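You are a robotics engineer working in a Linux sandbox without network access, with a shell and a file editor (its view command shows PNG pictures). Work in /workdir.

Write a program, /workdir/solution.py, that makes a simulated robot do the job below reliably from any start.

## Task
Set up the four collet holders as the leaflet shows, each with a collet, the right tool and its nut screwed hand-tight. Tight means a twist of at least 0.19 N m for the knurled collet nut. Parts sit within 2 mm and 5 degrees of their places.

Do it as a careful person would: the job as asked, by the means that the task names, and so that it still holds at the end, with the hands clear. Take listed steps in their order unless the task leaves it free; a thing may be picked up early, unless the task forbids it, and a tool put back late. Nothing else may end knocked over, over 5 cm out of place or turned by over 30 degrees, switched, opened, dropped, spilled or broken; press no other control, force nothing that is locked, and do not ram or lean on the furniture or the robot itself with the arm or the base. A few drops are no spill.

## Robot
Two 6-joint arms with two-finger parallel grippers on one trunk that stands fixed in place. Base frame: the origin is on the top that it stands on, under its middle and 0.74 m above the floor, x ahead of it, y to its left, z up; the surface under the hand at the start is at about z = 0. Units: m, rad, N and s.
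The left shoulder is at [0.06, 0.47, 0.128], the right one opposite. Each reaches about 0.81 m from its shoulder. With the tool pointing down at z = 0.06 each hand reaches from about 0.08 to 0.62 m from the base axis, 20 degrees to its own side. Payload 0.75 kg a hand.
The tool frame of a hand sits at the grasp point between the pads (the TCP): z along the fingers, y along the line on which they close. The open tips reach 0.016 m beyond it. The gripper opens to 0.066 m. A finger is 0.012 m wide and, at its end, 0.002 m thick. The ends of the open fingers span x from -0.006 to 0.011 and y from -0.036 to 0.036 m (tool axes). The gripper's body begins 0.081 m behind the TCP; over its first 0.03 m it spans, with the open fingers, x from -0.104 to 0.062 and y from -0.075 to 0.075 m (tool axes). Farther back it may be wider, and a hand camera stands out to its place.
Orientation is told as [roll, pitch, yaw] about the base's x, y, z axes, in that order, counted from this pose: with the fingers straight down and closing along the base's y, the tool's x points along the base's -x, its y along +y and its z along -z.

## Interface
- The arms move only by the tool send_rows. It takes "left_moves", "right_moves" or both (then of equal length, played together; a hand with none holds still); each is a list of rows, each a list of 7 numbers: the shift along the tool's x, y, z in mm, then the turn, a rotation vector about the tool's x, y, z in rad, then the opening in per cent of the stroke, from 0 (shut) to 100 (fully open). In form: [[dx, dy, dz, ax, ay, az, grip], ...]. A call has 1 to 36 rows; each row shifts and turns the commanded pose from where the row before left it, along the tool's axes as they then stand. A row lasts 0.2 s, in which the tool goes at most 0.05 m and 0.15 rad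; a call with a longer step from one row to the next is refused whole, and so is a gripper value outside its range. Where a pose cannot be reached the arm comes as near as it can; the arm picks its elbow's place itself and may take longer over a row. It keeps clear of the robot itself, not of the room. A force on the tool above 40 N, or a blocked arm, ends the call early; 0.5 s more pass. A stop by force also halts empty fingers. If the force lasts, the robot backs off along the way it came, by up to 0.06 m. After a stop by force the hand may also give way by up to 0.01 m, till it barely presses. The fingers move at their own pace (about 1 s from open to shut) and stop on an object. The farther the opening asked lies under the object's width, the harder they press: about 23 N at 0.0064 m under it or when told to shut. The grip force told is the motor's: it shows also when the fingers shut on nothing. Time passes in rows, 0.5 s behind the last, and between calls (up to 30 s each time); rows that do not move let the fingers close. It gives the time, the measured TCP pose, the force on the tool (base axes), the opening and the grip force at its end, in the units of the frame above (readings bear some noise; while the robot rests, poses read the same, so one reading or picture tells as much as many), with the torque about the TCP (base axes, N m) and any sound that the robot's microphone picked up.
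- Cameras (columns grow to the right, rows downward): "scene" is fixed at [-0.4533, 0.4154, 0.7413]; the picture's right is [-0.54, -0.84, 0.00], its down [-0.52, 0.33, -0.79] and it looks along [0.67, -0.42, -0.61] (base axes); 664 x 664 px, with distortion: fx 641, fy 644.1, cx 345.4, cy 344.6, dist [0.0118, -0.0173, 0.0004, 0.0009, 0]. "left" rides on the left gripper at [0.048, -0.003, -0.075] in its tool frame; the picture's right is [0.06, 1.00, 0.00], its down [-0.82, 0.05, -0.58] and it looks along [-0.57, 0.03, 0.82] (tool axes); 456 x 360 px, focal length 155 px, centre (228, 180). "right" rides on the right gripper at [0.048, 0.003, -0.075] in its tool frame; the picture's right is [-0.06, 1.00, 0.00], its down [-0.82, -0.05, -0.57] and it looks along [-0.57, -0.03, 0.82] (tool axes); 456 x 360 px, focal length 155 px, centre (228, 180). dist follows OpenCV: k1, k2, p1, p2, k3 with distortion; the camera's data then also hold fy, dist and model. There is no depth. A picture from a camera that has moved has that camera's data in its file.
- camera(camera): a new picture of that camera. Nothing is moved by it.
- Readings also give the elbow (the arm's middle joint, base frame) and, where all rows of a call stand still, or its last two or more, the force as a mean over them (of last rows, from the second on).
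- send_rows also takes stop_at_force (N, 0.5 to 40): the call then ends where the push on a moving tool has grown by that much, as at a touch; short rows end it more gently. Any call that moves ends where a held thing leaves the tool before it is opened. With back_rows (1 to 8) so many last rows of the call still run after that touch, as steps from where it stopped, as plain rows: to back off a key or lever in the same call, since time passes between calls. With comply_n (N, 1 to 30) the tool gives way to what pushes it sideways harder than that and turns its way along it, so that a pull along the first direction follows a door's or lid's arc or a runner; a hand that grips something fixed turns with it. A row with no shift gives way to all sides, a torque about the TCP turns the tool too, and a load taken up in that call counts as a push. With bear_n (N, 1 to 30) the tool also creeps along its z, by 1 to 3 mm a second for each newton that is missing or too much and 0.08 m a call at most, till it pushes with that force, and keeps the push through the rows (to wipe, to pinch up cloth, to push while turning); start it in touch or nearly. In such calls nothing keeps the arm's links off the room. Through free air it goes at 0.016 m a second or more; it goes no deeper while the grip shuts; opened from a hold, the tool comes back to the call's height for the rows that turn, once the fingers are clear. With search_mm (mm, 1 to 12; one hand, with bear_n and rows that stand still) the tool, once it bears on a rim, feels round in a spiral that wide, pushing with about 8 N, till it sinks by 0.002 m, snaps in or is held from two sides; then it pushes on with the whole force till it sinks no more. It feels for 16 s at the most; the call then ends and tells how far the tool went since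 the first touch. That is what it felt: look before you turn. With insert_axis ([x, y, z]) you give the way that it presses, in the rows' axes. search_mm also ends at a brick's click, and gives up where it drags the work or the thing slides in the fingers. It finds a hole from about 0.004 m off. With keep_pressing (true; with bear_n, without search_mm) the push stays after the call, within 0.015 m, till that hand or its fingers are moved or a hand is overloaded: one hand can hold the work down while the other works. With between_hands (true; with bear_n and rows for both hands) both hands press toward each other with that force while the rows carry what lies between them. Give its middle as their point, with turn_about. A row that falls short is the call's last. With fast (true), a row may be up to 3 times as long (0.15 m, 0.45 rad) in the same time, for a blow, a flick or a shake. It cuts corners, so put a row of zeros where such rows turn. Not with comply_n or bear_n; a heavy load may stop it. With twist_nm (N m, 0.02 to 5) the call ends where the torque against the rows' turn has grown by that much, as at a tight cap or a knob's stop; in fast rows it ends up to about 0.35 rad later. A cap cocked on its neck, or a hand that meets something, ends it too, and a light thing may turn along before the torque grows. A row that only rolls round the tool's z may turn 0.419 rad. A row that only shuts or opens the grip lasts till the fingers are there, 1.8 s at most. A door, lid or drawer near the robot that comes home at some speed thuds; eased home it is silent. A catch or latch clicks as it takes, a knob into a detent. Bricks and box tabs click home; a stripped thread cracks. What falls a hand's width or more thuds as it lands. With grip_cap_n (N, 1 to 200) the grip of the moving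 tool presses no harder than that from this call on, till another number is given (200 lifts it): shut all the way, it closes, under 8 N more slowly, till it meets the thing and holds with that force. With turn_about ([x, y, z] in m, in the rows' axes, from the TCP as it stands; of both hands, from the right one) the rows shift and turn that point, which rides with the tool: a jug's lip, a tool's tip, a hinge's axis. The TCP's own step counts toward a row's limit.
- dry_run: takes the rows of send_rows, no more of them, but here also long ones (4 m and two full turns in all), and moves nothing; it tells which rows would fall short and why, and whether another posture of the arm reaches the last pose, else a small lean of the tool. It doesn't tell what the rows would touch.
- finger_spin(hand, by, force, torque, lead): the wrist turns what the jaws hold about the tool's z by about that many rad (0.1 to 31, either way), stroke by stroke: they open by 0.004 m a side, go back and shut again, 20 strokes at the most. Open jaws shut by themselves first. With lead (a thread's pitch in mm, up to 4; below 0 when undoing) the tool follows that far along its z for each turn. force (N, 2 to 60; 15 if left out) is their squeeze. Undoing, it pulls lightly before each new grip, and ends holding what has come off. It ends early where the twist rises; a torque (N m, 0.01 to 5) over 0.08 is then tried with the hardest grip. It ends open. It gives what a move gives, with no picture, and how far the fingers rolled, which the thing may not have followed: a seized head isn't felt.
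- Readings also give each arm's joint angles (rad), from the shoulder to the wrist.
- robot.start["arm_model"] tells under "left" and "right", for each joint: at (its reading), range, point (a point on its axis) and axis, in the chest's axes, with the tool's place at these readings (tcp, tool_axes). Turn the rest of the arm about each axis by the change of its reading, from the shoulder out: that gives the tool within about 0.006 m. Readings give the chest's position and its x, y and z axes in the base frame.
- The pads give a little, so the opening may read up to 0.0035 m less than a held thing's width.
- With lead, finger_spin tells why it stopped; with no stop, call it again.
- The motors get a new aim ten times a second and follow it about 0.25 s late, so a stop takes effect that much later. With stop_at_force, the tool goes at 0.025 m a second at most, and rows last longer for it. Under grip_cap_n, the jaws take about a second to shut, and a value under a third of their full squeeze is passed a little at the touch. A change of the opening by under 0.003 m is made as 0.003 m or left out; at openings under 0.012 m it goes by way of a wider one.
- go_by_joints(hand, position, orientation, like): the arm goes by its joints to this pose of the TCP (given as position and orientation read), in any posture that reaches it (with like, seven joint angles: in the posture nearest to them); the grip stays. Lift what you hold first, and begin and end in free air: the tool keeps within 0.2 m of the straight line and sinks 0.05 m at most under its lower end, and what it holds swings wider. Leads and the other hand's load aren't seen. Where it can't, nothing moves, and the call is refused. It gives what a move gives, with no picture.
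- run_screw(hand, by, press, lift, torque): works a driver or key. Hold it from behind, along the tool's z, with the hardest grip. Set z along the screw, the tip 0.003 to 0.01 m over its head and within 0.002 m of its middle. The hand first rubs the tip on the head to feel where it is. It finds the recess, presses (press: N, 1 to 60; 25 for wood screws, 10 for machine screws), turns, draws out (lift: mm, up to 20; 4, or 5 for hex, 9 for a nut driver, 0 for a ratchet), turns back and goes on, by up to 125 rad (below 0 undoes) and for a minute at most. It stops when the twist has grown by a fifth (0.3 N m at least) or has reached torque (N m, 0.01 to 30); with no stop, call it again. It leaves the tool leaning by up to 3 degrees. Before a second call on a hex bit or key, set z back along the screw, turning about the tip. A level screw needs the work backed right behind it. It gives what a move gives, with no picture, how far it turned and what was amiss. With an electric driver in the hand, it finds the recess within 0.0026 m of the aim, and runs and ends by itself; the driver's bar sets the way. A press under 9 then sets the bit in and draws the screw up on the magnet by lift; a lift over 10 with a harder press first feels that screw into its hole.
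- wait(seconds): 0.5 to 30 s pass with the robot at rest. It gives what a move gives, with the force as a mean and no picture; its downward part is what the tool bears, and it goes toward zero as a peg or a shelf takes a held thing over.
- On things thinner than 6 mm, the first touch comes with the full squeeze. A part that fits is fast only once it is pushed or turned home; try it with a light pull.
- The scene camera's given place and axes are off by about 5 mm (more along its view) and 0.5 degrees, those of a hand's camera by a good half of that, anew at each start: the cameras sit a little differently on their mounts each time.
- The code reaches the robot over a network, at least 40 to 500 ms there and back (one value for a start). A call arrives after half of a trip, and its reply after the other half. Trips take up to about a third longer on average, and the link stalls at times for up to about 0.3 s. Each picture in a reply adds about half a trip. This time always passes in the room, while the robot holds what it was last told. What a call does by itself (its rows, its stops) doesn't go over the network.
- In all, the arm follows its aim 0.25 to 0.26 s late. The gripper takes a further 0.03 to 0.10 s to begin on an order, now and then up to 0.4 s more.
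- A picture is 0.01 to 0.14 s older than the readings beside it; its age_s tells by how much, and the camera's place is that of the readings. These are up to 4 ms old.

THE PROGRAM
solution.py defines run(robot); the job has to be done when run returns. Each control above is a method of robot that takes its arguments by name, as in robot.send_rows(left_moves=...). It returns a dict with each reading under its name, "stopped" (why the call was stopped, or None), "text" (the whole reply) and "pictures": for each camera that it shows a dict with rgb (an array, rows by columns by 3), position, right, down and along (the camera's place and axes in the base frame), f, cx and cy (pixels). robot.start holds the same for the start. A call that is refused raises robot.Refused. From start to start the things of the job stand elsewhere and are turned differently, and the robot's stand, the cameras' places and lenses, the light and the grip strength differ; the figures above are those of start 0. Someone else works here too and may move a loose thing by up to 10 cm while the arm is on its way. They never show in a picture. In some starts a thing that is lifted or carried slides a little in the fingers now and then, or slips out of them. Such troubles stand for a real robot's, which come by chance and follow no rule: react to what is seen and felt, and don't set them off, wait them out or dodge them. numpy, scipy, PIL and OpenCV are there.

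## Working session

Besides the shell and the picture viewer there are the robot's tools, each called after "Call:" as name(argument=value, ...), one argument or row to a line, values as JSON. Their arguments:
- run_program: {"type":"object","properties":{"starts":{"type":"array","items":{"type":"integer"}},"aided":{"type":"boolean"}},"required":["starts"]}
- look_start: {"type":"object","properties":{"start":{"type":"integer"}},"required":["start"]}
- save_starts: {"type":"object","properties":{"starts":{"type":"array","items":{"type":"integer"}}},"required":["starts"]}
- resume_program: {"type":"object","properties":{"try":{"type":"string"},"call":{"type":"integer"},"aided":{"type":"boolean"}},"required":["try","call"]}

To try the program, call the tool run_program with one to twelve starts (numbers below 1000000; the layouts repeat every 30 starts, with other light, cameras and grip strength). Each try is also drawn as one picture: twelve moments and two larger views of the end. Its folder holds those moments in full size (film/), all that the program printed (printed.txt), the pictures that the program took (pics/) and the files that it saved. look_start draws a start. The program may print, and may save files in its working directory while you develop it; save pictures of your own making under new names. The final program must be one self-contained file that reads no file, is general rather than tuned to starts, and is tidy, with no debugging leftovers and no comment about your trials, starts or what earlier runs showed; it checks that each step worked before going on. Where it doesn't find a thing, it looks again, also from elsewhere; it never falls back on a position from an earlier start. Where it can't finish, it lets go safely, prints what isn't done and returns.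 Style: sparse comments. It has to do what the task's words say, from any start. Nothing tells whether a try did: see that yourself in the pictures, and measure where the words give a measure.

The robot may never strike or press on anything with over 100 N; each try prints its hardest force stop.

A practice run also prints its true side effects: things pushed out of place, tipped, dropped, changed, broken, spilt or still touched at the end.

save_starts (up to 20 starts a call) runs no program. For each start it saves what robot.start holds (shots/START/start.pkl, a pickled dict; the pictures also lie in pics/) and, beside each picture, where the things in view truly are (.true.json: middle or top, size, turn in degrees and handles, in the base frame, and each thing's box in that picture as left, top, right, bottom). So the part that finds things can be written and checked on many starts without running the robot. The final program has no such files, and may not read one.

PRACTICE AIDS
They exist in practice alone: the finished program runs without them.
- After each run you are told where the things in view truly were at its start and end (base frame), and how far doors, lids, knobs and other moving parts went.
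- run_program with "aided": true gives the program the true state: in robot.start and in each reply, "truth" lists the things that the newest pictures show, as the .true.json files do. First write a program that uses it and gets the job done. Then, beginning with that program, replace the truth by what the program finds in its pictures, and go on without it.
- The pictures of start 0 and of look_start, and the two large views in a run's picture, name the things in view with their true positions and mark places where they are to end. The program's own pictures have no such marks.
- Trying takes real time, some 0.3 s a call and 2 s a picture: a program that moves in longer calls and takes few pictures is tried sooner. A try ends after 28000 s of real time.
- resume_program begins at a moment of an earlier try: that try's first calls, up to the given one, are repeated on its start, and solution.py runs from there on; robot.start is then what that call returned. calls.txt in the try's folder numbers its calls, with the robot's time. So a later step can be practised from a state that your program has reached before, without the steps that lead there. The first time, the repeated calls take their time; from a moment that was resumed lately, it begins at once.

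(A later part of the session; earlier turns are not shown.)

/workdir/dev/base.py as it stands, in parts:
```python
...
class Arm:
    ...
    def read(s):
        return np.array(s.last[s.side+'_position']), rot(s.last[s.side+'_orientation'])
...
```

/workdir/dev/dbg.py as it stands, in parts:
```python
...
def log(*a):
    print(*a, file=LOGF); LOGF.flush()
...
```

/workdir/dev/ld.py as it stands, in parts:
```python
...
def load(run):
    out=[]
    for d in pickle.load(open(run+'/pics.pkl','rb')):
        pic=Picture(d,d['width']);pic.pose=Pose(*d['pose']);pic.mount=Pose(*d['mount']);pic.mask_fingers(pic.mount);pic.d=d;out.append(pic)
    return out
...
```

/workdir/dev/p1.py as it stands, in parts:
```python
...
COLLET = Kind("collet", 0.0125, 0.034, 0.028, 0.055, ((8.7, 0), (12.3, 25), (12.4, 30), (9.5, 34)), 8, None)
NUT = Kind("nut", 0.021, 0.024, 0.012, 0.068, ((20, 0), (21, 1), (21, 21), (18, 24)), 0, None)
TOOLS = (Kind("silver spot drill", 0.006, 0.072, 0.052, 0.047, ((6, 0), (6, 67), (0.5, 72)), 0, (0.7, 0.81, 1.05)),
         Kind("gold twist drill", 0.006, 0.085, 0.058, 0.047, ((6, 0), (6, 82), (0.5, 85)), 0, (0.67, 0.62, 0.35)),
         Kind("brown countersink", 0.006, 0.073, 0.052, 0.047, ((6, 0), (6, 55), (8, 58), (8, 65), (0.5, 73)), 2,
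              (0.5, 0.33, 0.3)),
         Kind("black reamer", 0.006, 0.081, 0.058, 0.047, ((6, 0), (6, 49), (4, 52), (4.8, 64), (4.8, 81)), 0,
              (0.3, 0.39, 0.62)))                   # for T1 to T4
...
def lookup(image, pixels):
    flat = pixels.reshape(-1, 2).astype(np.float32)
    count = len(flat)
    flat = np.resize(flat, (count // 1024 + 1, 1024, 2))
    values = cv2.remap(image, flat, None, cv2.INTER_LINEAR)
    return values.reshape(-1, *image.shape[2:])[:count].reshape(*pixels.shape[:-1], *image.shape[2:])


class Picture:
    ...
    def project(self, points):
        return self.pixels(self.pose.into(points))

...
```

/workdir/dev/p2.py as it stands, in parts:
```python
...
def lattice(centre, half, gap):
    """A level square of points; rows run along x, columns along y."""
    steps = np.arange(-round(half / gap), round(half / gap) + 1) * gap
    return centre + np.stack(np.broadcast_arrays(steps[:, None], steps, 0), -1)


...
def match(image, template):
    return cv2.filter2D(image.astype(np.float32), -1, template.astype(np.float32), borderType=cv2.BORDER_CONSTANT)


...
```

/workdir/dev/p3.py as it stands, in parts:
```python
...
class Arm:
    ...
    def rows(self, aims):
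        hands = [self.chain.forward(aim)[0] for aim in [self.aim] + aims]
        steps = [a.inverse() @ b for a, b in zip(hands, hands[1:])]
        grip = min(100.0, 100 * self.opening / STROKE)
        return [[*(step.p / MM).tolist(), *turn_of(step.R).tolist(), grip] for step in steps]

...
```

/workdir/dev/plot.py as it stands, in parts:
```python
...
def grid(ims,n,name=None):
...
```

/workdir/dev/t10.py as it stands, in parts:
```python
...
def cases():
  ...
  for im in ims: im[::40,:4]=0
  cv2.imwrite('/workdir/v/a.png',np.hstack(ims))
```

```bash
cd /workdir/dev && cat > t12.py <<'E'
from t11 import *
ims=[]
for s,P,sur,F in cases():
    for kind,c,tilt,close in F:
        if kind in TOOLS or (kind is NUT and s in('15','20') and tilt>100): continue
        pic=close[-1];g=lattice(c,.028,.00028);uv=pic.project(g)
        im=lookup(pic.d['rgb'],uv)[...,::-1].copy();cold=np.clip(lookup(pic.cold,uv)*800+60,0,255).astype(np.uint8)
        cv2.putText(im,s,(2,14),0,.5,(0,255,0));ims.append((kind.name,tilt,im))
        if kind is COLLET and tilt<100 and len(ims)%3==0: ims.append((kind.name,tilt,cv2.cvtColor(cold,8)))
grid([i[2] for i in sorted(ims,key=lambda a:a[:2])],8,'/workdir/v/a.png')
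E
python3 t12.py
```

```text
(no output)
```

View /workdir/v/a.png

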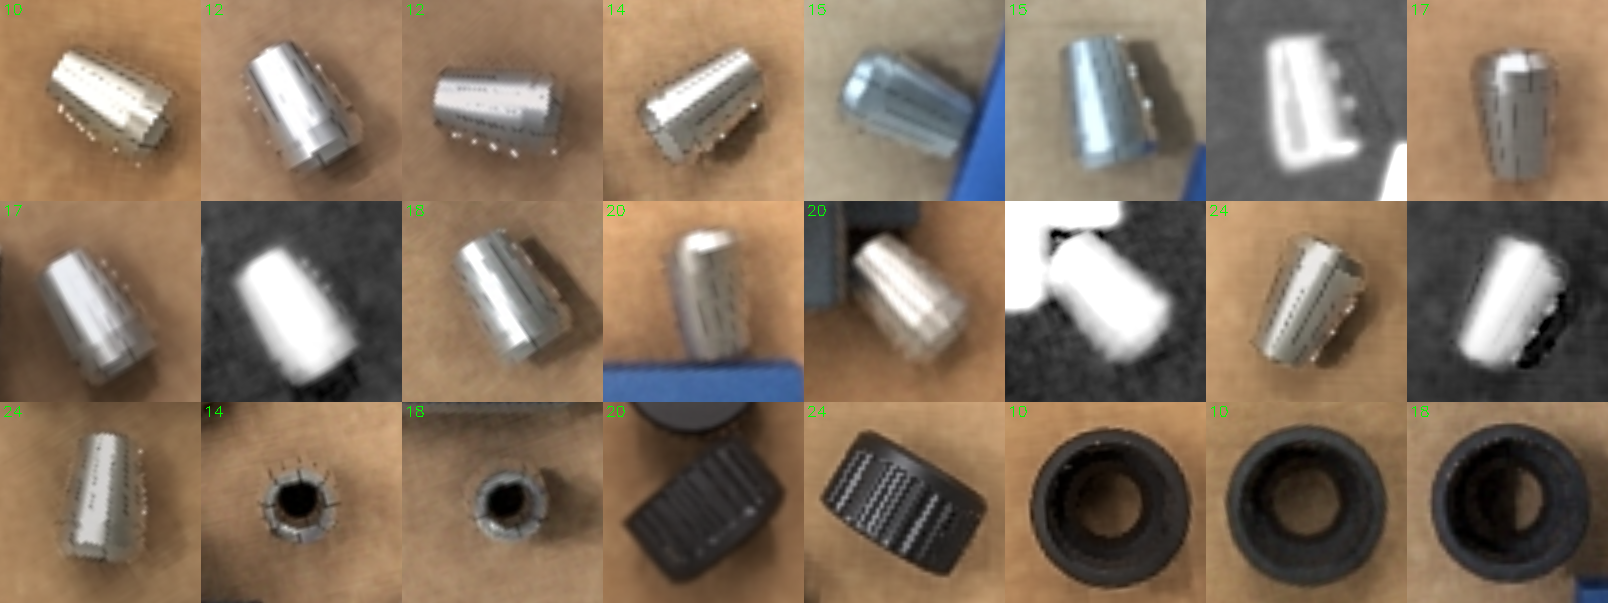

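```bash
cd /workdir && python3 - <<'E'
import re,glob,pickle,numpy as np
for f in sorted(glob.glob('runs/017_*/log.txt')):
    M={m[5]:m for m in pickle.load(open(f.replace('log.txt','moves.pkl'),'rb'))}
    L=open(f).read().splitlines();rows=[]
    for l in L:
        m=re.match(r'  #(\d+) send_rows.* w ([\d.]+) ([\d.]+) .*tw (\S+)',l)
        if m and float(m[3])>10: rows.append((int(m[1]),float(m[4]),float(m[3])))
        if l.startswith('TIGHT'):
            print(f[9:-8],l,'grip',rows[-1][2],' '.join('%.2f(%.0f)'%(t,(M[n][4][5]-M[n][3][0][5])*1000) for n,t,_ in rows[-11:]))
free=[];blk=[]
for f in sorted(glob.glob('runs/017_*/log.txt')):
    seq=[]
    for l in open(f):
        m=re.match(r'  #\d+ send_rows.* F \[.*, (\S+)\] w',l)
        if m: F=float(m[1])
        m=re.match(r'   lower z (\S+) push (\S+)',l)
        if m: seq.append((float(m[1]),float(m[2]),F))
        if l.startswith('PLAN'): kind=l.split()[1]
        if l.startswith('BLOCKED'): blk.append(seq[-4:]);seq=[]
        if l.startswith('ERR'): free+=[(kind,)+s for s in seq if s[0]>(75 if kind!='nut' else 79)];seq=[]
a=np.array([s[1:] for s in free]);print('free F pct',np.percentile(a[:,2],[50,90,97,99,100]),'push',np.percentile(a[:,1],[50,90,97,99,100]))
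print([s for s in free if s[3]>9 and s[2]>3][:20])
for b in blk[:14]: print(b)
E
```

```text
start1 TIGHT turned 19.1 peak 0.44 grip 25.9 0.07(15) 0.08(19) -0.01(16) 0.22(41) 0.41(60) 0.00(2) 0.43(50) 0.44(55) 0.33(44) 0.32(41) 0.26(30)
start1 TIGHT turned 19.9 peak 0.37 grip 23.3 -0.01(12) 0.08(19) 0.00(13) 0.08(22) 0.41(54) 0.02(4) 0.20(36) 0.13(27) -0.02(14) 0.17(25) 0.37(45)
start11 TIGHT turned 18.7 peak 0.39 grip 26.5 0.04(1) 0.09(15) 0.07(14) 0.09(10) 0.27(42) -0.05(6) 0.26(37) 0.32(40) 0.31(41) 0.39(45) 0.37(48)
start3 TIGHT turned 19.1 peak 0.59 grip 24.4 0.05(11) 0.06(11) 0.09(10) 0.22(31) 0.33(42) -0.06(-4) 0.36(43) 0.39(46) 0.38(45) 0.39(48) 0.59(65)
start4 TIGHT turned 18.7 peak 0.43 grip 22.6 -0.03(-1) 0.04(10) 0.02(9) 0.04(14) 0.27(35) -0.02(3) 0.32(42) 0.36(45) 0.40(53) 0.40(51) 0.43(61)
start4 TIGHT turned 25.1 peak 0.38 grip 21.0 0.07(18) 0.05(15) 0.03(15) 0.03(15) 0.24(40) -0.02(-0) 0.10(13) 0.11(21) 0.31(41) 0.32(41) 0.38(42)
start4 TIGHT turned 24.3 peak 0.29 grip 19.5 0.03(6) 0.06(11) 0.09(12) 0.04(12) 0.30(39) -0.05(-4) 0.29(21) 0.16(21) 0.15(20) 0.04(6) 0.24(29)
start6 TIGHT turned 19.1 peak 0.58 grip 31.7 -0.02(12) 0.03(16) 0.07(15) 0.19(29) 0.58(77) 0.07(2) 0.46(52) 0.55(69) 0.52(61) 0.58(71) 0.30(28)
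start6 TIGHT turned 18.7 peak 0.43 grip 32.7 0.04(8) 0.00(6) 0.07(12) 0.05(12) 0.23(30) -0.01(-2) 0.25(26) 0.30(30) 0.41(42) 0.42(46) 0.43(46)
start7 TIGHT turned 18.7 peak 0.38 grip 32.8 -0.02(-2) 0.09(7) 0.10(10) 0.04(13) 0.26(36) -0.02(-2) 0.27(36) 0.33(40) 0.35(43) 0.38(39) 0.36(42)
start9 TIGHT turned 19.5 peak 0.49 grip 33.3 0.08(18) 0.04(18) 0.08(14) 0.05(14) 0.37(47) -0.01(1) 0.31(48) 0.37(49) 0.40(50) 0.37(51) 0.49(63)
start9 TIGHT turned 19.1 peak 0.66 grip 33.0 0.27(35) 0.21(26) 0.08(11) 0.23(37) 0.59(78) -0.04(2) 0.41(52) 0.66(75) 0.54(59) 0.44(58) 0.38(42)
free F pct [ 2.5  3.6  4.1  4.9 27.9] push [1.8  4.35 5.8  7.03 9.8 ]
[('gold', 95.4, 5.3, 24.6)]
[(85.7, 2.0, -1.2), (84.3, 3.5, 3.0), (82.9, 5.1, 3.5), (82.4, 12.7, 4.1)]
[(87.9, 2.8, 3.9), (87.3, 5.3, 9.8), (87.7, 8.7, 12.2), (87.7, 11.7, 11.7)]
[(87.1, 3.9, 2.3), (87.7, 7.5, 2.0), (87.2, 9.9, 0.6), (86.5, 12.2, 4.7)]
[(87.0, 1.7, 4.0), (87.5, 5.2, 4.1), (87.4, 8.1, 9.3), (86.6, 10.3, 10.7)]
[(84.1, 3.4, 4.4), (83.7, 6.0, 5.7), (83.3, 8.6, 8.0), (83.4, 11.7, 2.5)]
[(87.1, 6.2, 0.8), (84.1, 6.2, 8.4), (83.1, 8.2, 8.6), (83.6, 11.6, 9.9)]
[(83.5, 1.7, -0.4), (83.8, 5.0, 1.9), (83.6, 7.8, 8.4), (83.2, 10.4, 9.0)]
[(83.7, 0.0, 3.5), (83.5, 2.8, 4.5), (82.7, 5.0, 1.1), (83.6, 13.9, 9.6)]
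[(87.2, 1.9, 1.8), (83.9, 1.6, 2.8), (82.9, 3.6, 4.3), (83.3, 12.0, 11.5)]
[(84.6, 4.0, 2.1), (83.9, 6.3, 3.8), (84.0, 9.4, 8.1), (84.1, 12.4, 9.2)]
[(83.4, 1.8, -2.8), (83.7, 5.2, 4.1), (83.6, 8.0, 5.7), (83.9, 11.3, 1.5)]
[(85.0, 2.6, 5.4), (85.6, 6.2, 6.0), (85.0, 8.6, 7.3), (85.3, 11.9, 10.6)]
[(91.9, 6.6, 3.2), (86.3, 4.0, 4.4), (87.4, 8.1, 9.5), (87.3, 11.1, 11.0)]
[(87.3, 3.3, 6.0), (87.6, 6.6, 6.1), (86.6, 8.6, 8.4), (87.6, 12.6, 9.6)]
```

```bash
cd /workdir && ls && wc -l dev/p*.py
```

```text
dev
pics
runs
shots
solution.py
start0
v
  421 dev/p1.py
  211 dev/p2.py
  233 dev/p3.py
  518 dev/p4.py
   25 dev/plot.py
 1408 total
```

```bash
cd /workdir && cat dev/p1.py dev/p2.py
```

```text
"""Sets up the four collet holders: collets first, then tools, then nuts, as on the leaflet."""
from collections import namedtuple
from itertools import permutations, product

import cv2
import numpy as np
from numpy.linalg import norm
from scipy.spatial.transform import Rotation

MM = 0.001
DEG = np.pi / 180
UP = np.array([0.0, 0.0, 1.0])

RACK = (0.0332, 0.160, 0.035)       # half width, half length, height
PITCH = 0.080
FLANGE_R, FLANGE_Z = 0.025, 0.0472
NOSE_R, MOUTH_R, NOSE_Z = 0.0152, 0.0126, 0.0771

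COLLET_BLOCK, TOOL_BLOCK = 0.020, 0.032     # heights
BLOCK_HALF, BLOCK_HOLES = 0.050, np.array(list(product((-0.027, 0.027), (-0.027, 0.027), [0])))
LEAFLET_HALF, LEAFLET_TOP = 0.210, np.array([0.141, 0, 0.265])

# A part's frame is at the middle of its foot. profile: (radius, height) in mm; hold: where it is gripped;
# seat: the height of its foot in a holder; taper: how much it slopes when it lies; colour: relative to the bench.
Kind = namedtuple("Kind", "name radius height hold seat profile taper colour")
COLLET = Kind("collet", 0.0125, 0.034, 0.028, 0.055, ((8.7, 0), (12.3, 25), (12.4, 30), (9.5, 34)), 8, None)
NUT = Kind("nut", 0.021, 0.024, 0.012, 0.068, ((20, 0), (21, 1), (21, 21), (18, 24)), 0, None)
TOOLS = (Kind("silver spot drill", 0.006, 0.072, 0.052, 0.047, ((6, 0), (6, 67), (0.5, 72)), 0, (0.7, 0.81, 1.05)),
         Kind("gold twist drill", 0.006, 0.085, 0.058, 0.047, ((6, 0), (6, 82), (0.5, 85)), 0, (0.67, 0.62, 0.35)),
         Kind("brown countersink", 0.006, 0.073, 0.052, 0.047, ((6, 0), (6, 55), (8, 58), (8, 65), (0.5, 73)), 2,
              (0.5, 0.33, 0.3)),
         Kind("black reamer", 0.006, 0.081, 0.058, 0.047, ((6, 0), (6, 49), (4, 52), (4.8, 64), (4.8, 81)), 0,
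              (0.3, 0.39, 0.62)))                   # for T1 to T4

UPRIGHT, LYING, INVERTED = range(3)
ANY, BRIGHTER, DARKER, WARMER, COLDER = range(5)    # how the outer side of an edge differs


# ---------------------------------------------------------------- geometry

def turn(vector):
    return cv2.Rodrigues(np.asarray(vector, float))[0]


def turn_of(matrix):
    return Rotation.from_matrix(matrix).as_rotvec()


def unit(vector):
    return vector / (norm(vector, axis=-1, keepdims=True) + 1e-12)


def cross(a, b):
    return a[..., [1, 2, 0]] * b[..., [2, 0, 1]] - a[..., [2, 0, 1]] * b[..., [1, 2, 0]]


def level(point, z=0.0):
    return np.array([point[0], point[1], z])


def heading(angle):
    return np.array([np.cos(angle), np.sin(angle), 0.0])


def bearing(vector):
    return np.arctan2(vector[1], vector[0])


def wrap(angle):
    return (angle + np.pi) % (2 * np.pi) - np.pi


class Pose:
    def __init__(self, p, R):
        self.p, self.R = np.asarray(p, float), np.asarray(R, float)

    def __matmul__(self, other):
        return Pose(self.out(other.p), self.R @ other.R)

    def out(self, points):
        return points @ self.R.T + self.p

    def into(self, points):
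        return (points - self.p) @ self.R

    def inverse(self):
        return Pose(-self.p @ self.R, self.R.T)

    def moved(self, step, pivot=None):
        """Shifted by the step's first three numbers and turned by its last three."""
        R, pivot = turn(step[3:]), self.p if pivot is None else pivot
        return Pose(pivot + R @ (self.p - pivot) + step[:3], R @ self.R)

    def shifted(self, step):
        return Pose(self.p + step, self.R)

    def step_to(self, other):
        return np.r_[other.p - self.p, turn_of(other.R @ self.R.T)]


def attitude(yaw, lean=0.0):
    """Hand axes with the camera facing along yaw and the fingers swung that way by lean."""
    return turn([0, 0, yaw]) @ turn([0, -lean, 0]) @ np.diag([-1.0, 1.0, -1.0])


def standing(x, y, yaw=0.0, z=0.0):
    return Pose([x, y, z], turn([0, 0, yaw]))


def at_rest(kind, posture, place, yaw=0.0):
    """The pose of a part whose middle is over a place on a level surface; lying, it points along yaw."""
    tilt = (0, 90 - kind.taper, 180)[posture] * DEG
    R = turn(yaw * UP) @ turn([0, tilt, 0])
    lowest = min(z * np.cos(tilt) - radius * np.sin(tilt) for radius, z in kind.profile) * MM
    return Pose(place - level(R[:, 2] * kind.height / 2, lowest), R)


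# ---------------------------------------------------------------- outlines
# An outline has a row for each sample: point (3), tangent (3), weight, contrast.
# Tangents run anticlockwise as seen, so that the outer side is on their right.

def samples(points, tangents, weight, contrast):
    out = np.empty((len(points), 8))
    out[:, :3], out[:, 3:6], out[:, 6], out[:, 7] = points, tangents, weight, contrast
    return out


def segment(a, b, count, weight=1.0, contrast=ANY):
    a, b = np.asarray(a, float), np.asarray(b, float)
    return samples(a + (b - a) * (np.arange(count)[:, None] + 0.5) / count, unit(b - a), weight, contrast)


def ring(centre, radius, count, weight=1.0, contrast=ANY):
    angle = np.arange(count) * 2 * np.pi / count
    x, y, z = np.cos(angle), np.sin(angle), np.zeros(count)
    return samples(centre + radius * np.c_[x, y, z], np.c_[-y, x, z], weight, contrast)


def facing(outline, eye):
    """Cosine between a level outline's outer side and the way to the eye."""
    return (cross(outline[:, 3:6], UP) * unit(eye - outline[:, :3])).sum(1)


def flanks(centre, low, high, eye, count, weight=1.0, contrast=ANY):
    """Side contours of an upright cone; low and high are (radius, z)."""
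    (r0, z0), (r1, z1) = low, high
    away = eye - centre
    cosine = (r0 + (r1 - r0) * (eye[2] - z0) / (z1 - z0)) / (norm(away[:2]) + 1e-9)
    spread = np.arccos(np.clip(cosine, -1, 1))
    lines = []
    for side in (1, -1):
        out = heading(bearing(away) + side * spread)
        ends = [level(centre, z0) + r0 * out, level(centre, z1) + r1 * out][::side]
        lines.append(segment(*ends, count, weight * (abs(cosine) < 0.9), contrast))
    return np.vstack(lines)


def box_outline(half_x, half_y, height, eye, gap):
    corners = np.array([[half_x, half_y, 0], [-half_x, half_y, 0], [-half_x, -half_y, 0], [half_x, -half_y, 0]])
    lines = []
    for a, b in zip(corners, np.roll(corners, -1, 0)):
        seen = cross(b - a, UP) @ (eye - a) > 0
        count = round(norm(b - a) / gap)
        lines.append(segment(a, b, count, 0.6 * seen, WARMER))
        lines.append(segment(a + height * UP, b + height * UP, count, 1.0 - seen, WARMER))
    return np.vstack(lines)


def hide(outline, eye, posts):
    """Drops what lies behind upright cylinders, given as (centre, radius, bottom, top)."""
    points = outline[:, :3]
    sight = eye - points
    rise = np.where(abs(sight[:, 2]) < 1e-6, 1e-6, sight[:, 2])
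    for centre, radius, bottom, top in posts:
        ends = np.sort(np.clip((np.array([[bottom], [top]]) - points[:, 2]) / rise, 0, 1), 0)
        offset = centre[:2] - points[:, :2]
        t = np.clip((offset * sight[:, :2]).sum(1) / ((sight[:, :2] ** 2).sum(1) + 1e-12), *ends)
        outline[(ends[1] > 0.004) & (norm(t[:, None] * sight[:, :2] - offset, axis=1) < radius), 6] = 0
    return outline


def holder_place(index):
    return np.array([0.0, (1.5 - index) * PITCH, 0.0])


def rack_outline(eye, loads=(None,) * 4):
    """In the rack's frame; loads gives the cylinders that stand on each holder."""
    lines, posts = [box_outline(*RACK, eye, 0.006)], []
    for index, load in enumerate(loads):
        place = holder_place(index)
        lines.append(ring(place + FLANGE_Z * UP, FLANGE_R, 40, 1.0, DARKER))
        lines.append(ring(place + NOSE_Z * UP, NOSE_R, 32, 0.7, DARKER))
        lines.append(ring(place + NOSE_Z * UP, MOUTH_R, 32, 0.0 if load else 1.0, BRIGHTER))
        posts += [(place, FLANGE_R + MM, RACK[2], FLANGE_Z), (place, NOSE_R + MM, FLANGE_Z, NOSE_Z)]
        posts += [(place, *cylinder) for cylinder in load or ()]
    return hide(np.vstack(lines), eye, posts)


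def block_outline(height, eye):
    radius = 0.0068 if height == TOOL_BLOCK else 0.0112
    holes = [ring(hole + height * UP, radius, 16, 0.3, BRIGHTER) for hole in BLOCK_HOLES]
    return np.vstack([box_outline(BLOCK_HALF, BLOCK_HALF, height, eye, 0.004), *holes])


def upright_outline(kind, eye):
    top = kind.height * UP
    if kind is COLLET:
        shoulder = ring(top - 3.0 * MM * UP, 12.4 * MM, 32, 0.5)
        shoulder[:, 6] *= facing(shoulder, eye) > -0.45
        return np.vstack([ring(top - 1.0 * MM * UP, 6.1 * MM, 24, 1.0, BRIGHTER), shoulder])
    rim, foot = ring(top - 2 * MM * UP, 20.7 * MM, 48, 1.0, BRIGHTER), ring(MM * UP, 20.7 * MM, 48, 0.3, BRIGHTER)
    rim[:, 6] *= np.where(facing(rim, eye) < 0, 1, 0.3)
    foot[:, 6] *= facing(foot, eye) > 0.1
    return np.vstack([ring(top, 10 * MM, 28), rim, foot])


def silhouette(kind, eye):
    """A part's contour and the hole in the end that is seen."""
    profile = np.array(kind.profile) * MM
    lines = [flanks(np.zeros(3), low, high, eye, int(norm(high - low) / 0.002) + 1)
             for low, high in zip(profile, profile[1:])]
    steps = np.diff(np.vstack([[0, 0], profile, [0, kind.height]]), axis=0)
    for (radius, z), faces in zip(profile, zip(steps, steps[1:])):
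        edge = ring(z * UP, radius, int(radius / 0.00035) + 1)
        seen = [((dz * cross(edge[:, 3:6], UP) - dr * UP) * (eye - edge[:, :3])).sum(1) > 0 for dr, dz in faces]
        edge[:, 6] = seen[0] != seen[1]
        lines.append(edge)
    if kind not in TOOLS:
        foot, top = (15.5 * MM, 10 * MM) if kind is NUT else (6.1 * MM, 6.1 * MM)
        lines += [ring(np.zeros(3), foot, 32, eye[2] < -0.3 * norm(eye)),
                  ring(kind.height * UP, top, 32, eye[2] - kind.height > 0.3 * norm(eye))]
    return np.vstack(lines)


def part_outline(kind, posture, eye):
    return upright_outline(kind, eye) if posture == UPRIGHT and kind not in TOOLS else silhouette(kind, eye)


def column(radius, bottom, top, gap=0.008):
    """Points on the wall of an upright cylinder."""
    count = max(6, int(2 * np.pi * radius / gap))
    return np.vstack([ring(z * UP, radius, count)[:, :3] for z in np.linspace(bottom, top, int((top - bottom) / gap) + 2)])


def sheet(corner, across, along, gap=0.012):
    """Points on a parallelogram."""
    u, v = np.meshgrid(*(np.linspace(0, 1, int(norm(side) / gap) + 2) for side in (across, along)))
    return corner + np.outer(u, across) + np.outer(v, along)


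# A finger's inner face (two corners on its far edge, one at the near tip) and its outer edge.
FINGER = np.array([[-9.3, 0, -40], [-0.6, 0, 16], [7, 0, 16], [7, 10.2, 16], [15.6, 28.3, -26]]) * MM


def finger_corners(width, side):
    return (FINGER + [0, width / 2, 0]) * [1, side, 1]


def finger_outline(width):
    lines = []
    for side in (1, -1):
        root, far, near, edge, back = finger_corners(width, side)
        for a, b, count in (((root + 2 * far) / 3, far, 14), (far, near, 8), (edge, (edge + back) / 2, 20)):
            lines.append(segment(*[a, b][::-side], count, 1.0, BRIGHTER))
    return np.vstack(lines)


# ---------------------------------------------------------------- pictures

def lookup(image, pixels):
    flat = pixels.reshape(-1, 2).astype(np.float32)
    count = len(flat)
    flat = np.resize(flat, (count // 1024 + 1, 1024, 2))
    values = cv2.remap(image, flat, None, cv2.INTER_LINEAR)
    return values.reshape(-1, *image.shape[2:])[:count].reshape(*pixels.shape[:-1], *image.shape[2:])


class Picture:
    """A hand camera's picture, with its colours taken relative to the bench top."""

    def __init__(self, data, width):
        self.f, self.centre = data["f"], np.array([data["cx"], data["cy"]]) - 0.5
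        self.width = width
        rgb = cv2.GaussianBlur(data["rgb"].astype(np.float32), (0, 0), 0.5) + 4
        wood = (rgb[..., 0] > 1.3 * rgb[..., 2]) & (rgb[..., 0] > rgb[..., 1]) & (rgb[..., 1] > 70)
        self.colour = rgb / (np.median(rgb[wood], 0) if wood.sum() > 500 else np.float32([200, 155, 110]))
        self.light = self.colour.mean(2)
        self.cold = (self.colour[..., 2] - self.colour[..., 0]) / (self.colour[..., 2] + self.colour[..., 0])
        self.free = np.zeros(rgb.shape[:2], np.float32)
        self.free[2:-2, 2:-2] = 1
        self.pose = None

    def pixels(self, points):
        return points[..., :2] / np.maximum(points[..., 2:], 0.005) * self.f + self.centre

    def project(self, points):
        return self.pixels(self.pose.into(points))

    def on_plane(self, pixels, z):
        flat = (pixels - self.centre) / self.f
        rays = np.concatenate([flat, np.ones_like(flat[..., :1])], -1) @ self.pose.R.T
        return self.pose.p + rays * (z - self.pose.p[2]) / np.minimum(rays[..., 2:], -1e-3)

    def mask_fingers(self, mount):
        mask = np.zeros(self.free.shape, np.uint8)
        for side in (1, -1):
            root, far, near, edge, back = self.pixels(mount.into(finger_corners(self.width, side)))
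            root = far + 4 * (root - far)
            tip = (near + edge) / 2 - [0, 2]
            rim = [self.centre[0] + side * 400, back[1] - 14 + side * 400 * mount.R[0, 0]]
            shape = np.array([root, far, near, tip, edge, back, back - [0, 6], rim, [rim[0], root[1]]])
            cv2.fillPoly(mask, [np.round(shape * 16).astype(np.int32)], 1, shift=4)
        self.free[cv2.dilate(mask, np.ones((5, 5), np.uint8)) > 0] = 0

    def cover(self, points):
        """Marks what is hidden by the hull of some points, given in camera axes."""
        hull = cv2.convexHull(np.round(self.pixels(points)).astype(np.int32))
        cv2.fillConvexPoly(self.free, hull, 0)

    def sample(self, image, points):
        """The image's values at some places, and whether these are in view."""
        pixels = self.project(points)
        return lookup(image, pixels), lookup(self.free, pixels) > 0.99

    def trace(self, outline, frame):
        """Pixels and outward normals of an outline whose frame is given in camera axes."""
        points = frame.out(outline[:, :3])
        pixels = self.pixels(points)
        along = unit(self.pixels(points + 1e-4 * outline[:, 3:6] @ frame.R.T) - pixels)
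        return pixels, np.c_[-along[:, 1], along[:, 0]]

    def contrast(self, pixels, normals, kind, reach):
        step = lookup(self.colour, pixels + reach * normals) - lookup(self.colour, pixels - reach * normals)
        lighter, warmer = step.sum(-1), step[..., 0] - step[..., 2]
        right = np.choose(kind.astype(int), [1.0, lighter, -lighter, warmer, -warmer]) > 0
        return np.sqrt((step ** 2).sum(-1) / 3) * right * (lookup(self.free, pixels) > 0.99)

    def edges(self, pixels, normals, kind, window):
        """Distance along each normal to the likeliest edge, and that edge's clearness."""
        offsets = np.arange(-2.5 * window - 0.5, 2.5 * window + 0.6, 0.25)
        profile = self.contrast(pixels[:, None] + offsets[:, None] * normals[:, None], normals[:, None],
                                kind[:, None], 0.6)
        before, middle, after = profile[:, :-2], profile[:, 1:-1], profile[:, 2:]
        peaks = middle * ((middle >= before) & (middle > after) & (before > 0) & (after > 0))
        best = (np.minimum(peaks, 0.3) * np.exp(-0.5 * (offsets[1:-1] / window) ** 2)).argmax(1)
        a, b, c, peak = (values[np.arange(len(best)), best] for values in (before, middle, after, peaks))
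        shift = np.clip((a - c) / (2 * (a - 2 * b + c) - 1e-9), -0.5, 0.5)
        return offsets[best + 1] + 0.25 * shift, np.clip((peak - 0.025) / 0.1, 0, 1)


class Fit:
    """Fits model(x) -> (outline, its frame in camera axes) to a picture; x starts at 0 with covariance prior."""

    def __init__(self, picture, model, prior, tries=3, noise=1.0):
        self.picture, self.model, self.noise = picture, model, noise
        self.prior = np.diag(np.square(prior)) if np.ndim(prior) == 1 else prior
        results = [self.refine(x) for x in self.seeds(tries)]
        _, self.score, self.seen, self.x, self.information = max(results, key=lambda result: result[0])

    def linearise(self, x):
        outline, frame = self.model(x)
        pixels, normals = self.picture.trace(outline, frame)
        slopes = []
        for step in np.eye(len(x)) * 1e-5:
            other, frame = self.model(x + step)
            slopes.append((self.picture.pixels(frame.out(other[:, :3])) - pixels) * 1e5)
        keep = (outline[:, 6] > 0) & (abs(pixels - self.picture.centre) < self.picture.centre + 15).all(1)
        return outline[keep], pixels[keep], normals[keep], np.stack(slopes, -1)[keep]

    def seeds(self, count):
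        """Best places on a grid over the three directions in which the outline is least certain."""
        start = np.zeros(len(self.prior))
        outline, pixels, normals, slopes = self.linearise(start)
        if len(outline) < 8:
            return [start]
        root = np.linalg.cholesky(self.prior)
        across = np.einsum("ni,nij->nj", normals, slopes) @ root
        _, spans, modes = np.linalg.svd(across / np.sqrt(len(across)), full_matrices=False)
        spans, modes = spans[:3], modes[:3]
        gap = max(0.8, (np.prod(np.maximum(5.5 * spans, 1)) / 3000) ** (1 / len(spans)))
        axes = [np.arange(-n, n + 1) * gap / max(span, 1e-9) for span in spans for n in [int(2.8 * span / gap)]]
        grid = np.stack(np.meshgrid(*axes), -1).reshape(-1, len(axes))
        grid = grid[norm(grid, axis=1) < 3.3]
        places = grid @ modes @ root.T
        some = slice(None, None, len(outline) // 160 + 1)
        moved = pixels[some] + np.einsum("nij,kj->kni", slopes[some], places)
        strength = self.picture.contrast(moved, normals[some], outline[some, 7], max(1.0, 0.7 * gap))
        score = np.minimum(strength, 0.3) @ outline[some, 6] * (1 - 0.01 * (grid ** 2).sum(1))
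        chosen = []
        while len(chosen) < count and score.max() > 0:
            best = score.argmax()
            chosen.append(places[best])
            score[norm((grid - grid[best]) * spans, axis=1) < 1.9 * gap] = 0
        return chosen or [start]

    def refine(self, x):
        stiffness = np.linalg.inv(self.prior)
        for window in (2.2, 1.8, 1.4, 1.1, 0.9, 0.8):
            outline, pixels, normals, slopes = self.linearise(x)
            if len(outline) < 8:
                return -np.inf, 0.0, 0.0, x, 0 * stiffness
            miss, clear = self.picture.edges(pixels, normals, outline[:, 7], window)
            across = np.einsum("ni,nij->nj", normals, slopes)
            step = np.zeros(len(x))
            for _ in range(3):
                weight = outline[:, 6] * clear / (1 + ((miss - across @ step) / (0.7 * window)) ** 2)
                information = across.T @ (across * weight[:, None]) / self.noise ** 2
                step = np.linalg.solve(information + stiffness,
                                       across.T @ (weight * miss) / self.noise ** 2 - stiffness @ x)
            x = x + step
        seen = outline[:, 6] @ (lookup(self.picture.free, pixels) > 0.99)
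        support = outline[:, 6] @ (clear * np.exp(-0.5 * ((miss - across @ step) / 0.7) ** 2))
        return support - 0.5 * x @ stiffness @ x, support / (seen + 1e-9), seen, x, information

    def spread(self):
        return np.sqrt(np.diag(np.linalg.inv(self.information + np.linalg.inv(self.prior))))


def given_pose(data):
    axes = np.c_[data["right"], data["down"], data["along"]]
    return Pose(data["position"], Rotation.from_matrix(axes).as_matrix())
from p1 import *  #DEV


# ---------------------------------------------------------------- calibration

JOINTS = [0, 1, 3, 4, 5, 6]
# Expected errors of an arm: joint zeros, foot, link lengths, hand's offset and turn, what is left at one place.
ARM_ERRORS = np.r_[np.array([1, 1.5, 1.5, 3, 3, 3]) * DEG, [6 * MM] * 3, [3 * MM] * 2, [2 * MM] * 3, [0.5 * DEG] * 3,
                   [1 * MM] * 3, [0.25 * DEG] * 3]


def skew(v):
    return np.array([[0, -v[2], v[1]], [v[2], 0, -v[0]], [-v[1], v[0], 0]])


class Chain:
    """An arm's kinematics, as read or with given errors."""

    def __init__(self, start, side):
        model, chest = start["arm_model"][side], np.array(start["chest position"])
        self.zero = np.array(model["at"])[JOINTS]
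        self.range = np.array(model["range"])[JOINTS]
        self.points = np.array(model["point"])[JOINTS] + chest
        self.axes = unit(np.array(model["axis"], float)[JOINTS])
        self.tool = Pose(model["tcp"] + chest, Rotation.from_matrix(np.transpose(model["tool_axes"])).as_matrix())

    def forward(self, q, error=np.zeros(len(ARM_ERRORS))):
        """The hand's pose, its slopes by the errors (the first six are also those by the joints), and the joints."""
        link, points, axes = Pose(np.zeros(3), np.eye(3)), np.empty((6, 3)), np.empty((6, 3))
        for i, angle in enumerate(q + error[:6] - self.zero):
            points[i], axes[i] = link.out(self.points[i]), link.R @ self.axes[i]
            R = turn(self.axes[i] * angle)
            link = link @ Pose(self.points[i] - R @ self.points[i], R)
        hand = link @ self.tool
        slopes = np.zeros((6, len(error)))
        slopes[:, :6] = np.c_[cross(axes, hand.p - points), axes].T
        slopes[:3, 6:9] = np.eye(3)
        slopes[:3, 9:11] = unit(points[[2, 4]] - points[[1, 2]]).T
        slopes[:3, 11:14] = slopes[3:, 14:17] = hand.R
        slopes[:, 17:] = np.eye(6)
        return hand.moved(slopes[:, 6:] @ error[6:]), slopes, points

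    def inverse(self, goal, q, error=np.zeros(len(ARM_ERRORS))):
        """Joint angles for a pose, or None where it is out of reach."""
        for _ in range(25):
            hand, slopes, _ = self.forward(q, error)
            miss, J = hand.step_to(goal), slopes[:, :6]
            if abs(miss).max() < 2e-6:
                return q
            step = np.linalg.solve(J.T @ J + 1e-6 * np.eye(6), J.T @ miss)
            q = q + step * min(1, 0.5 / abs(step).max())
        return None


class Calibration:
    """Kalman filter over the rack's place and both arms' errors, fed by sightings of the rack."""

    def __init__(self):
        count = len(ARM_ERRORS)
        self.parts = {"left": slice(3, 3 + count), "right": slice(3 + count, 3 + 2 * count)}
        self.x = np.r_[0.3, np.zeros(2 + 2 * count)]
        self.P = np.diag(np.r_[0.3, 0.3, 1.0, ARM_ERRORS, ARM_ERRORS] ** 2)
        self.seen_from = {}

    def rack(self):
        return standing(*self.x[:3])

    def error(self, side):
        return self.x[self.parts[side]]

    def wander(self, side, hand):
        """Forgets the part of the error that belongs to the place of the last sighting."""
        step = self.seen_from.get(side, hand).step_to(hand)
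        kept = np.exp(-0.02 - norm(step[:3]) / 0.15 - norm(step[3:]))
        local = np.arange(-6, 0) + self.parts[side].stop
        self.x[local] *= kept
        self.P[local] *= kept
        self.P[:, local] *= kept
        self.P[local, local] += (1 - kept ** 2) * ARM_ERRORS[-6:] ** 2
        self.seen_from[side] = hand

    def sight(self, side, hand, slopes):
        """How the rack seems to shift and turn, seen from the hand, with each state."""
        lever = np.eye(6)
        lever[:3, 3:] = skew(hand.p - self.rack().p)
        H = np.zeros((6, len(self.x)))
        H[[0, 1, 5], [0, 1, 2]] = 1
        H[:, self.parts[side]] = -lever @ slopes
        return H

    def update(self, H, surprise, noise):
        gain = np.linalg.solve(H @ self.P @ H.T + noise, H @ self.P).T
        self.x = self.x + gain @ surprise
        rest = np.eye(len(self.x)) - gain @ H
        self.P = rest @ self.P @ rest.T + gain @ noise @ gain.T


# ---------------------------------------------------------------- finding things

def lattice(centre, half, gap):
    """A level square of points; rows run along x, columns along y."""
    steps = np.arange(-round(half / gap), round(half / gap) + 1) * gap
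    return centre + np.stack(np.broadcast_arrays(steps[:, None], steps, 0), -1)


def mosaic(pictures, feature, points):
    """A feature's mean over the pictures that show each point, else 0."""
    total, count = 0, 1e-3
    for picture in pictures:
        values, seen = picture.sample(feature(picture).astype(np.float32), points)
        weight = seen * unit(picture.pose.p - points)[..., 2] ** 3
        total, count = total + values * weight, count + weight
    return total / count


def match(image, template):
    return cv2.filter2D(image.astype(np.float32), -1, template.astype(np.float32), borderType=cv2.BORDER_CONSTANT)


def best_match(points, layers, templates, half, yaws):
    """Score and frame where templates(x, y), one for each layer, agree best with the layers."""
    cells = lattice(np.zeros(3), half, points[1, 0, 0] - points[0, 0, 0])
    best = (-np.inf, None)
    for yaw in yaws:
        patterns = templates(*(cells @ turn([0, 0, yaw]))[..., :2].transpose(2, 0, 1))
        score = sum(map(match, layers, patterns)) / sum(abs(pattern).sum() for pattern in patterns)
        if score.max() > best[0]:
            best = (score.max(), standing(*points.reshape(-1, 3)[score.argmax(), :2], yaw))
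    return best


def steel(picture):
    return (picture.cold > 0.12) & (picture.cold < 0.5)


def guess_rack(picture):
    """The likeliest frame of the rack: a grey-blue bar with four bright holders on it."""
    def templates(x, y):
        inside = (abs(x) < RACK[0]) & (abs(y) < RACK[1])
        around = (abs(x) < RACK[0] + 0.025) & (abs(y) < RACK[1] + 0.025) & ~inside
        holders = np.hypot(x, abs(abs(y) - PITCH) - PITCH / 2) < 0.022
        return inside - 0.7 * around, 2.0 * holders - 0.8 * inside

    points = lattice([0.3, 0, RACK[2]], 0.38, 0.004)
    bar = mosaic([picture], lambda view: steel(view) * 2 - 1, points)
    shine = mosaic([picture], lambda view: steel(view) * np.clip(4 * view.light - 3, -1, 1), points + 0.02 * UP)
    return best_match(points, (bar, shine), templates, 0.2, np.arange(-45, 46, 3) * DEG)[1]


def guess_leaflet(pictures):
    """The frame of the leaflet's lower edge, where white paper meets the bench; x points behind it."""
    def templates(x, y):
        paper = (x > 0) & (x < 0.02) & (abs(y) < LEAFLET_HALF)
        bench = (abs(x + 0.005) < 0.015) & (abs(y) < LEAFLET_HALF + 0.04) & ~paper
        return [paper - 0.7 * bench]

    def white(view):
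        return steel(view) * np.clip(4 * view.light - 3, 0, 1) * 2 - 1

    points = lattice([0.35, 0, 0], 0.5, 0.005)
    score, frame = best_match(points, [mosaic(pictures, white, points)], templates, 0.26, np.arange(-50, 51, 2) * DEG)
    return frame if score > 0.4 else None


def guess_blocks(pictures):
    """Frames of the blue squares."""
    def templates(x, y):
        reach = np.maximum(abs(x), abs(y))
        return [1.5 * (reach < BLOCK_HALF) - 0.5 * (reach < BLOCK_HALF + 0.02)]

    points = lattice([0.25, 0, 0.026], 0.6, 0.004)
    blue, found = mosaic(pictures, lambda view: (view.cold > 0.47) * 2 - 1, points), []
    for _ in range(2):
        score, frame = best_match(points, [blue], templates, 0.1, np.arange(-45, 45, 5) * DEG)
        if score > 0.3:
            found.append(frame)
            blue[norm(points - frame.p, axis=-1) < 0.085] = -1
    return found


def tip_colour(pictures, hole):
    """Mean colour of what stands in a hole of the tool block, and the share of it that is not blue."""
    points = hole + column(0.003, 0.062, 0.074, 0.003)
    colours = []
    for picture in pictures:
        colour, seen = picture.sample(picture.colour, points)
        if seen.all() and unit(picture.pose.p - hole)[2] > 0.8:
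            colours.append(colour)
    return np.vstack(colours) if colours else np.zeros((0, 3))


def spots(picture, kind, z):
    """Places on a level where a round thing as large as the kind stands out, with their strengths."""
    gap = 0.002
    points = lattice(level(picture.pose.p, z), min(0.32, 1.3 * picture.pose.p[2]), gap)
    if kind is NUT:
        feature = np.clip((0.75 - picture.light) / 0.25, 0, 1) * (picture.cold < 0.45)
    else:
        feature = np.clip(np.minimum(picture.cold - 0.02, 0.5 - picture.cold) / 0.1, 0, 1)
    values, seen = picture.sample(feature.astype(np.float32), points)
    values = np.where(seen, values, 0.5)
    cells = lattice(np.zeros(3), kind.radius + 0.018, gap)
    reach = norm(cells, axis=-1)
    core = (reach < 0.9 * kind.radius) & (reach > 0.45 * kind.radius)
    belt = (reach > kind.radius + 0.007) & (reach < kind.radius + 0.017)
    sector = np.round(np.arctan2(cells[..., 0], cells[..., 1]) / (np.pi / 4)) % 8
    around = np.sort([match(values, part / part.sum()) for part in (belt & (sector == k) for k in range(8))], 0)
    strength = match(values * seen, core / core.sum()) - around[3:6].mean(0) - 0.2 * around[6:].mean(0)
    peaks = (strength > 0.45) & (strength == cv2.dilate(strength, np.ones((13, 13), np.uint8)))
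    peaks[:16] = peaks[-16:] = peaks[:, :16] = peaks[:, -16:] = False
    return zip(points[peaks], strength[peaks])
```

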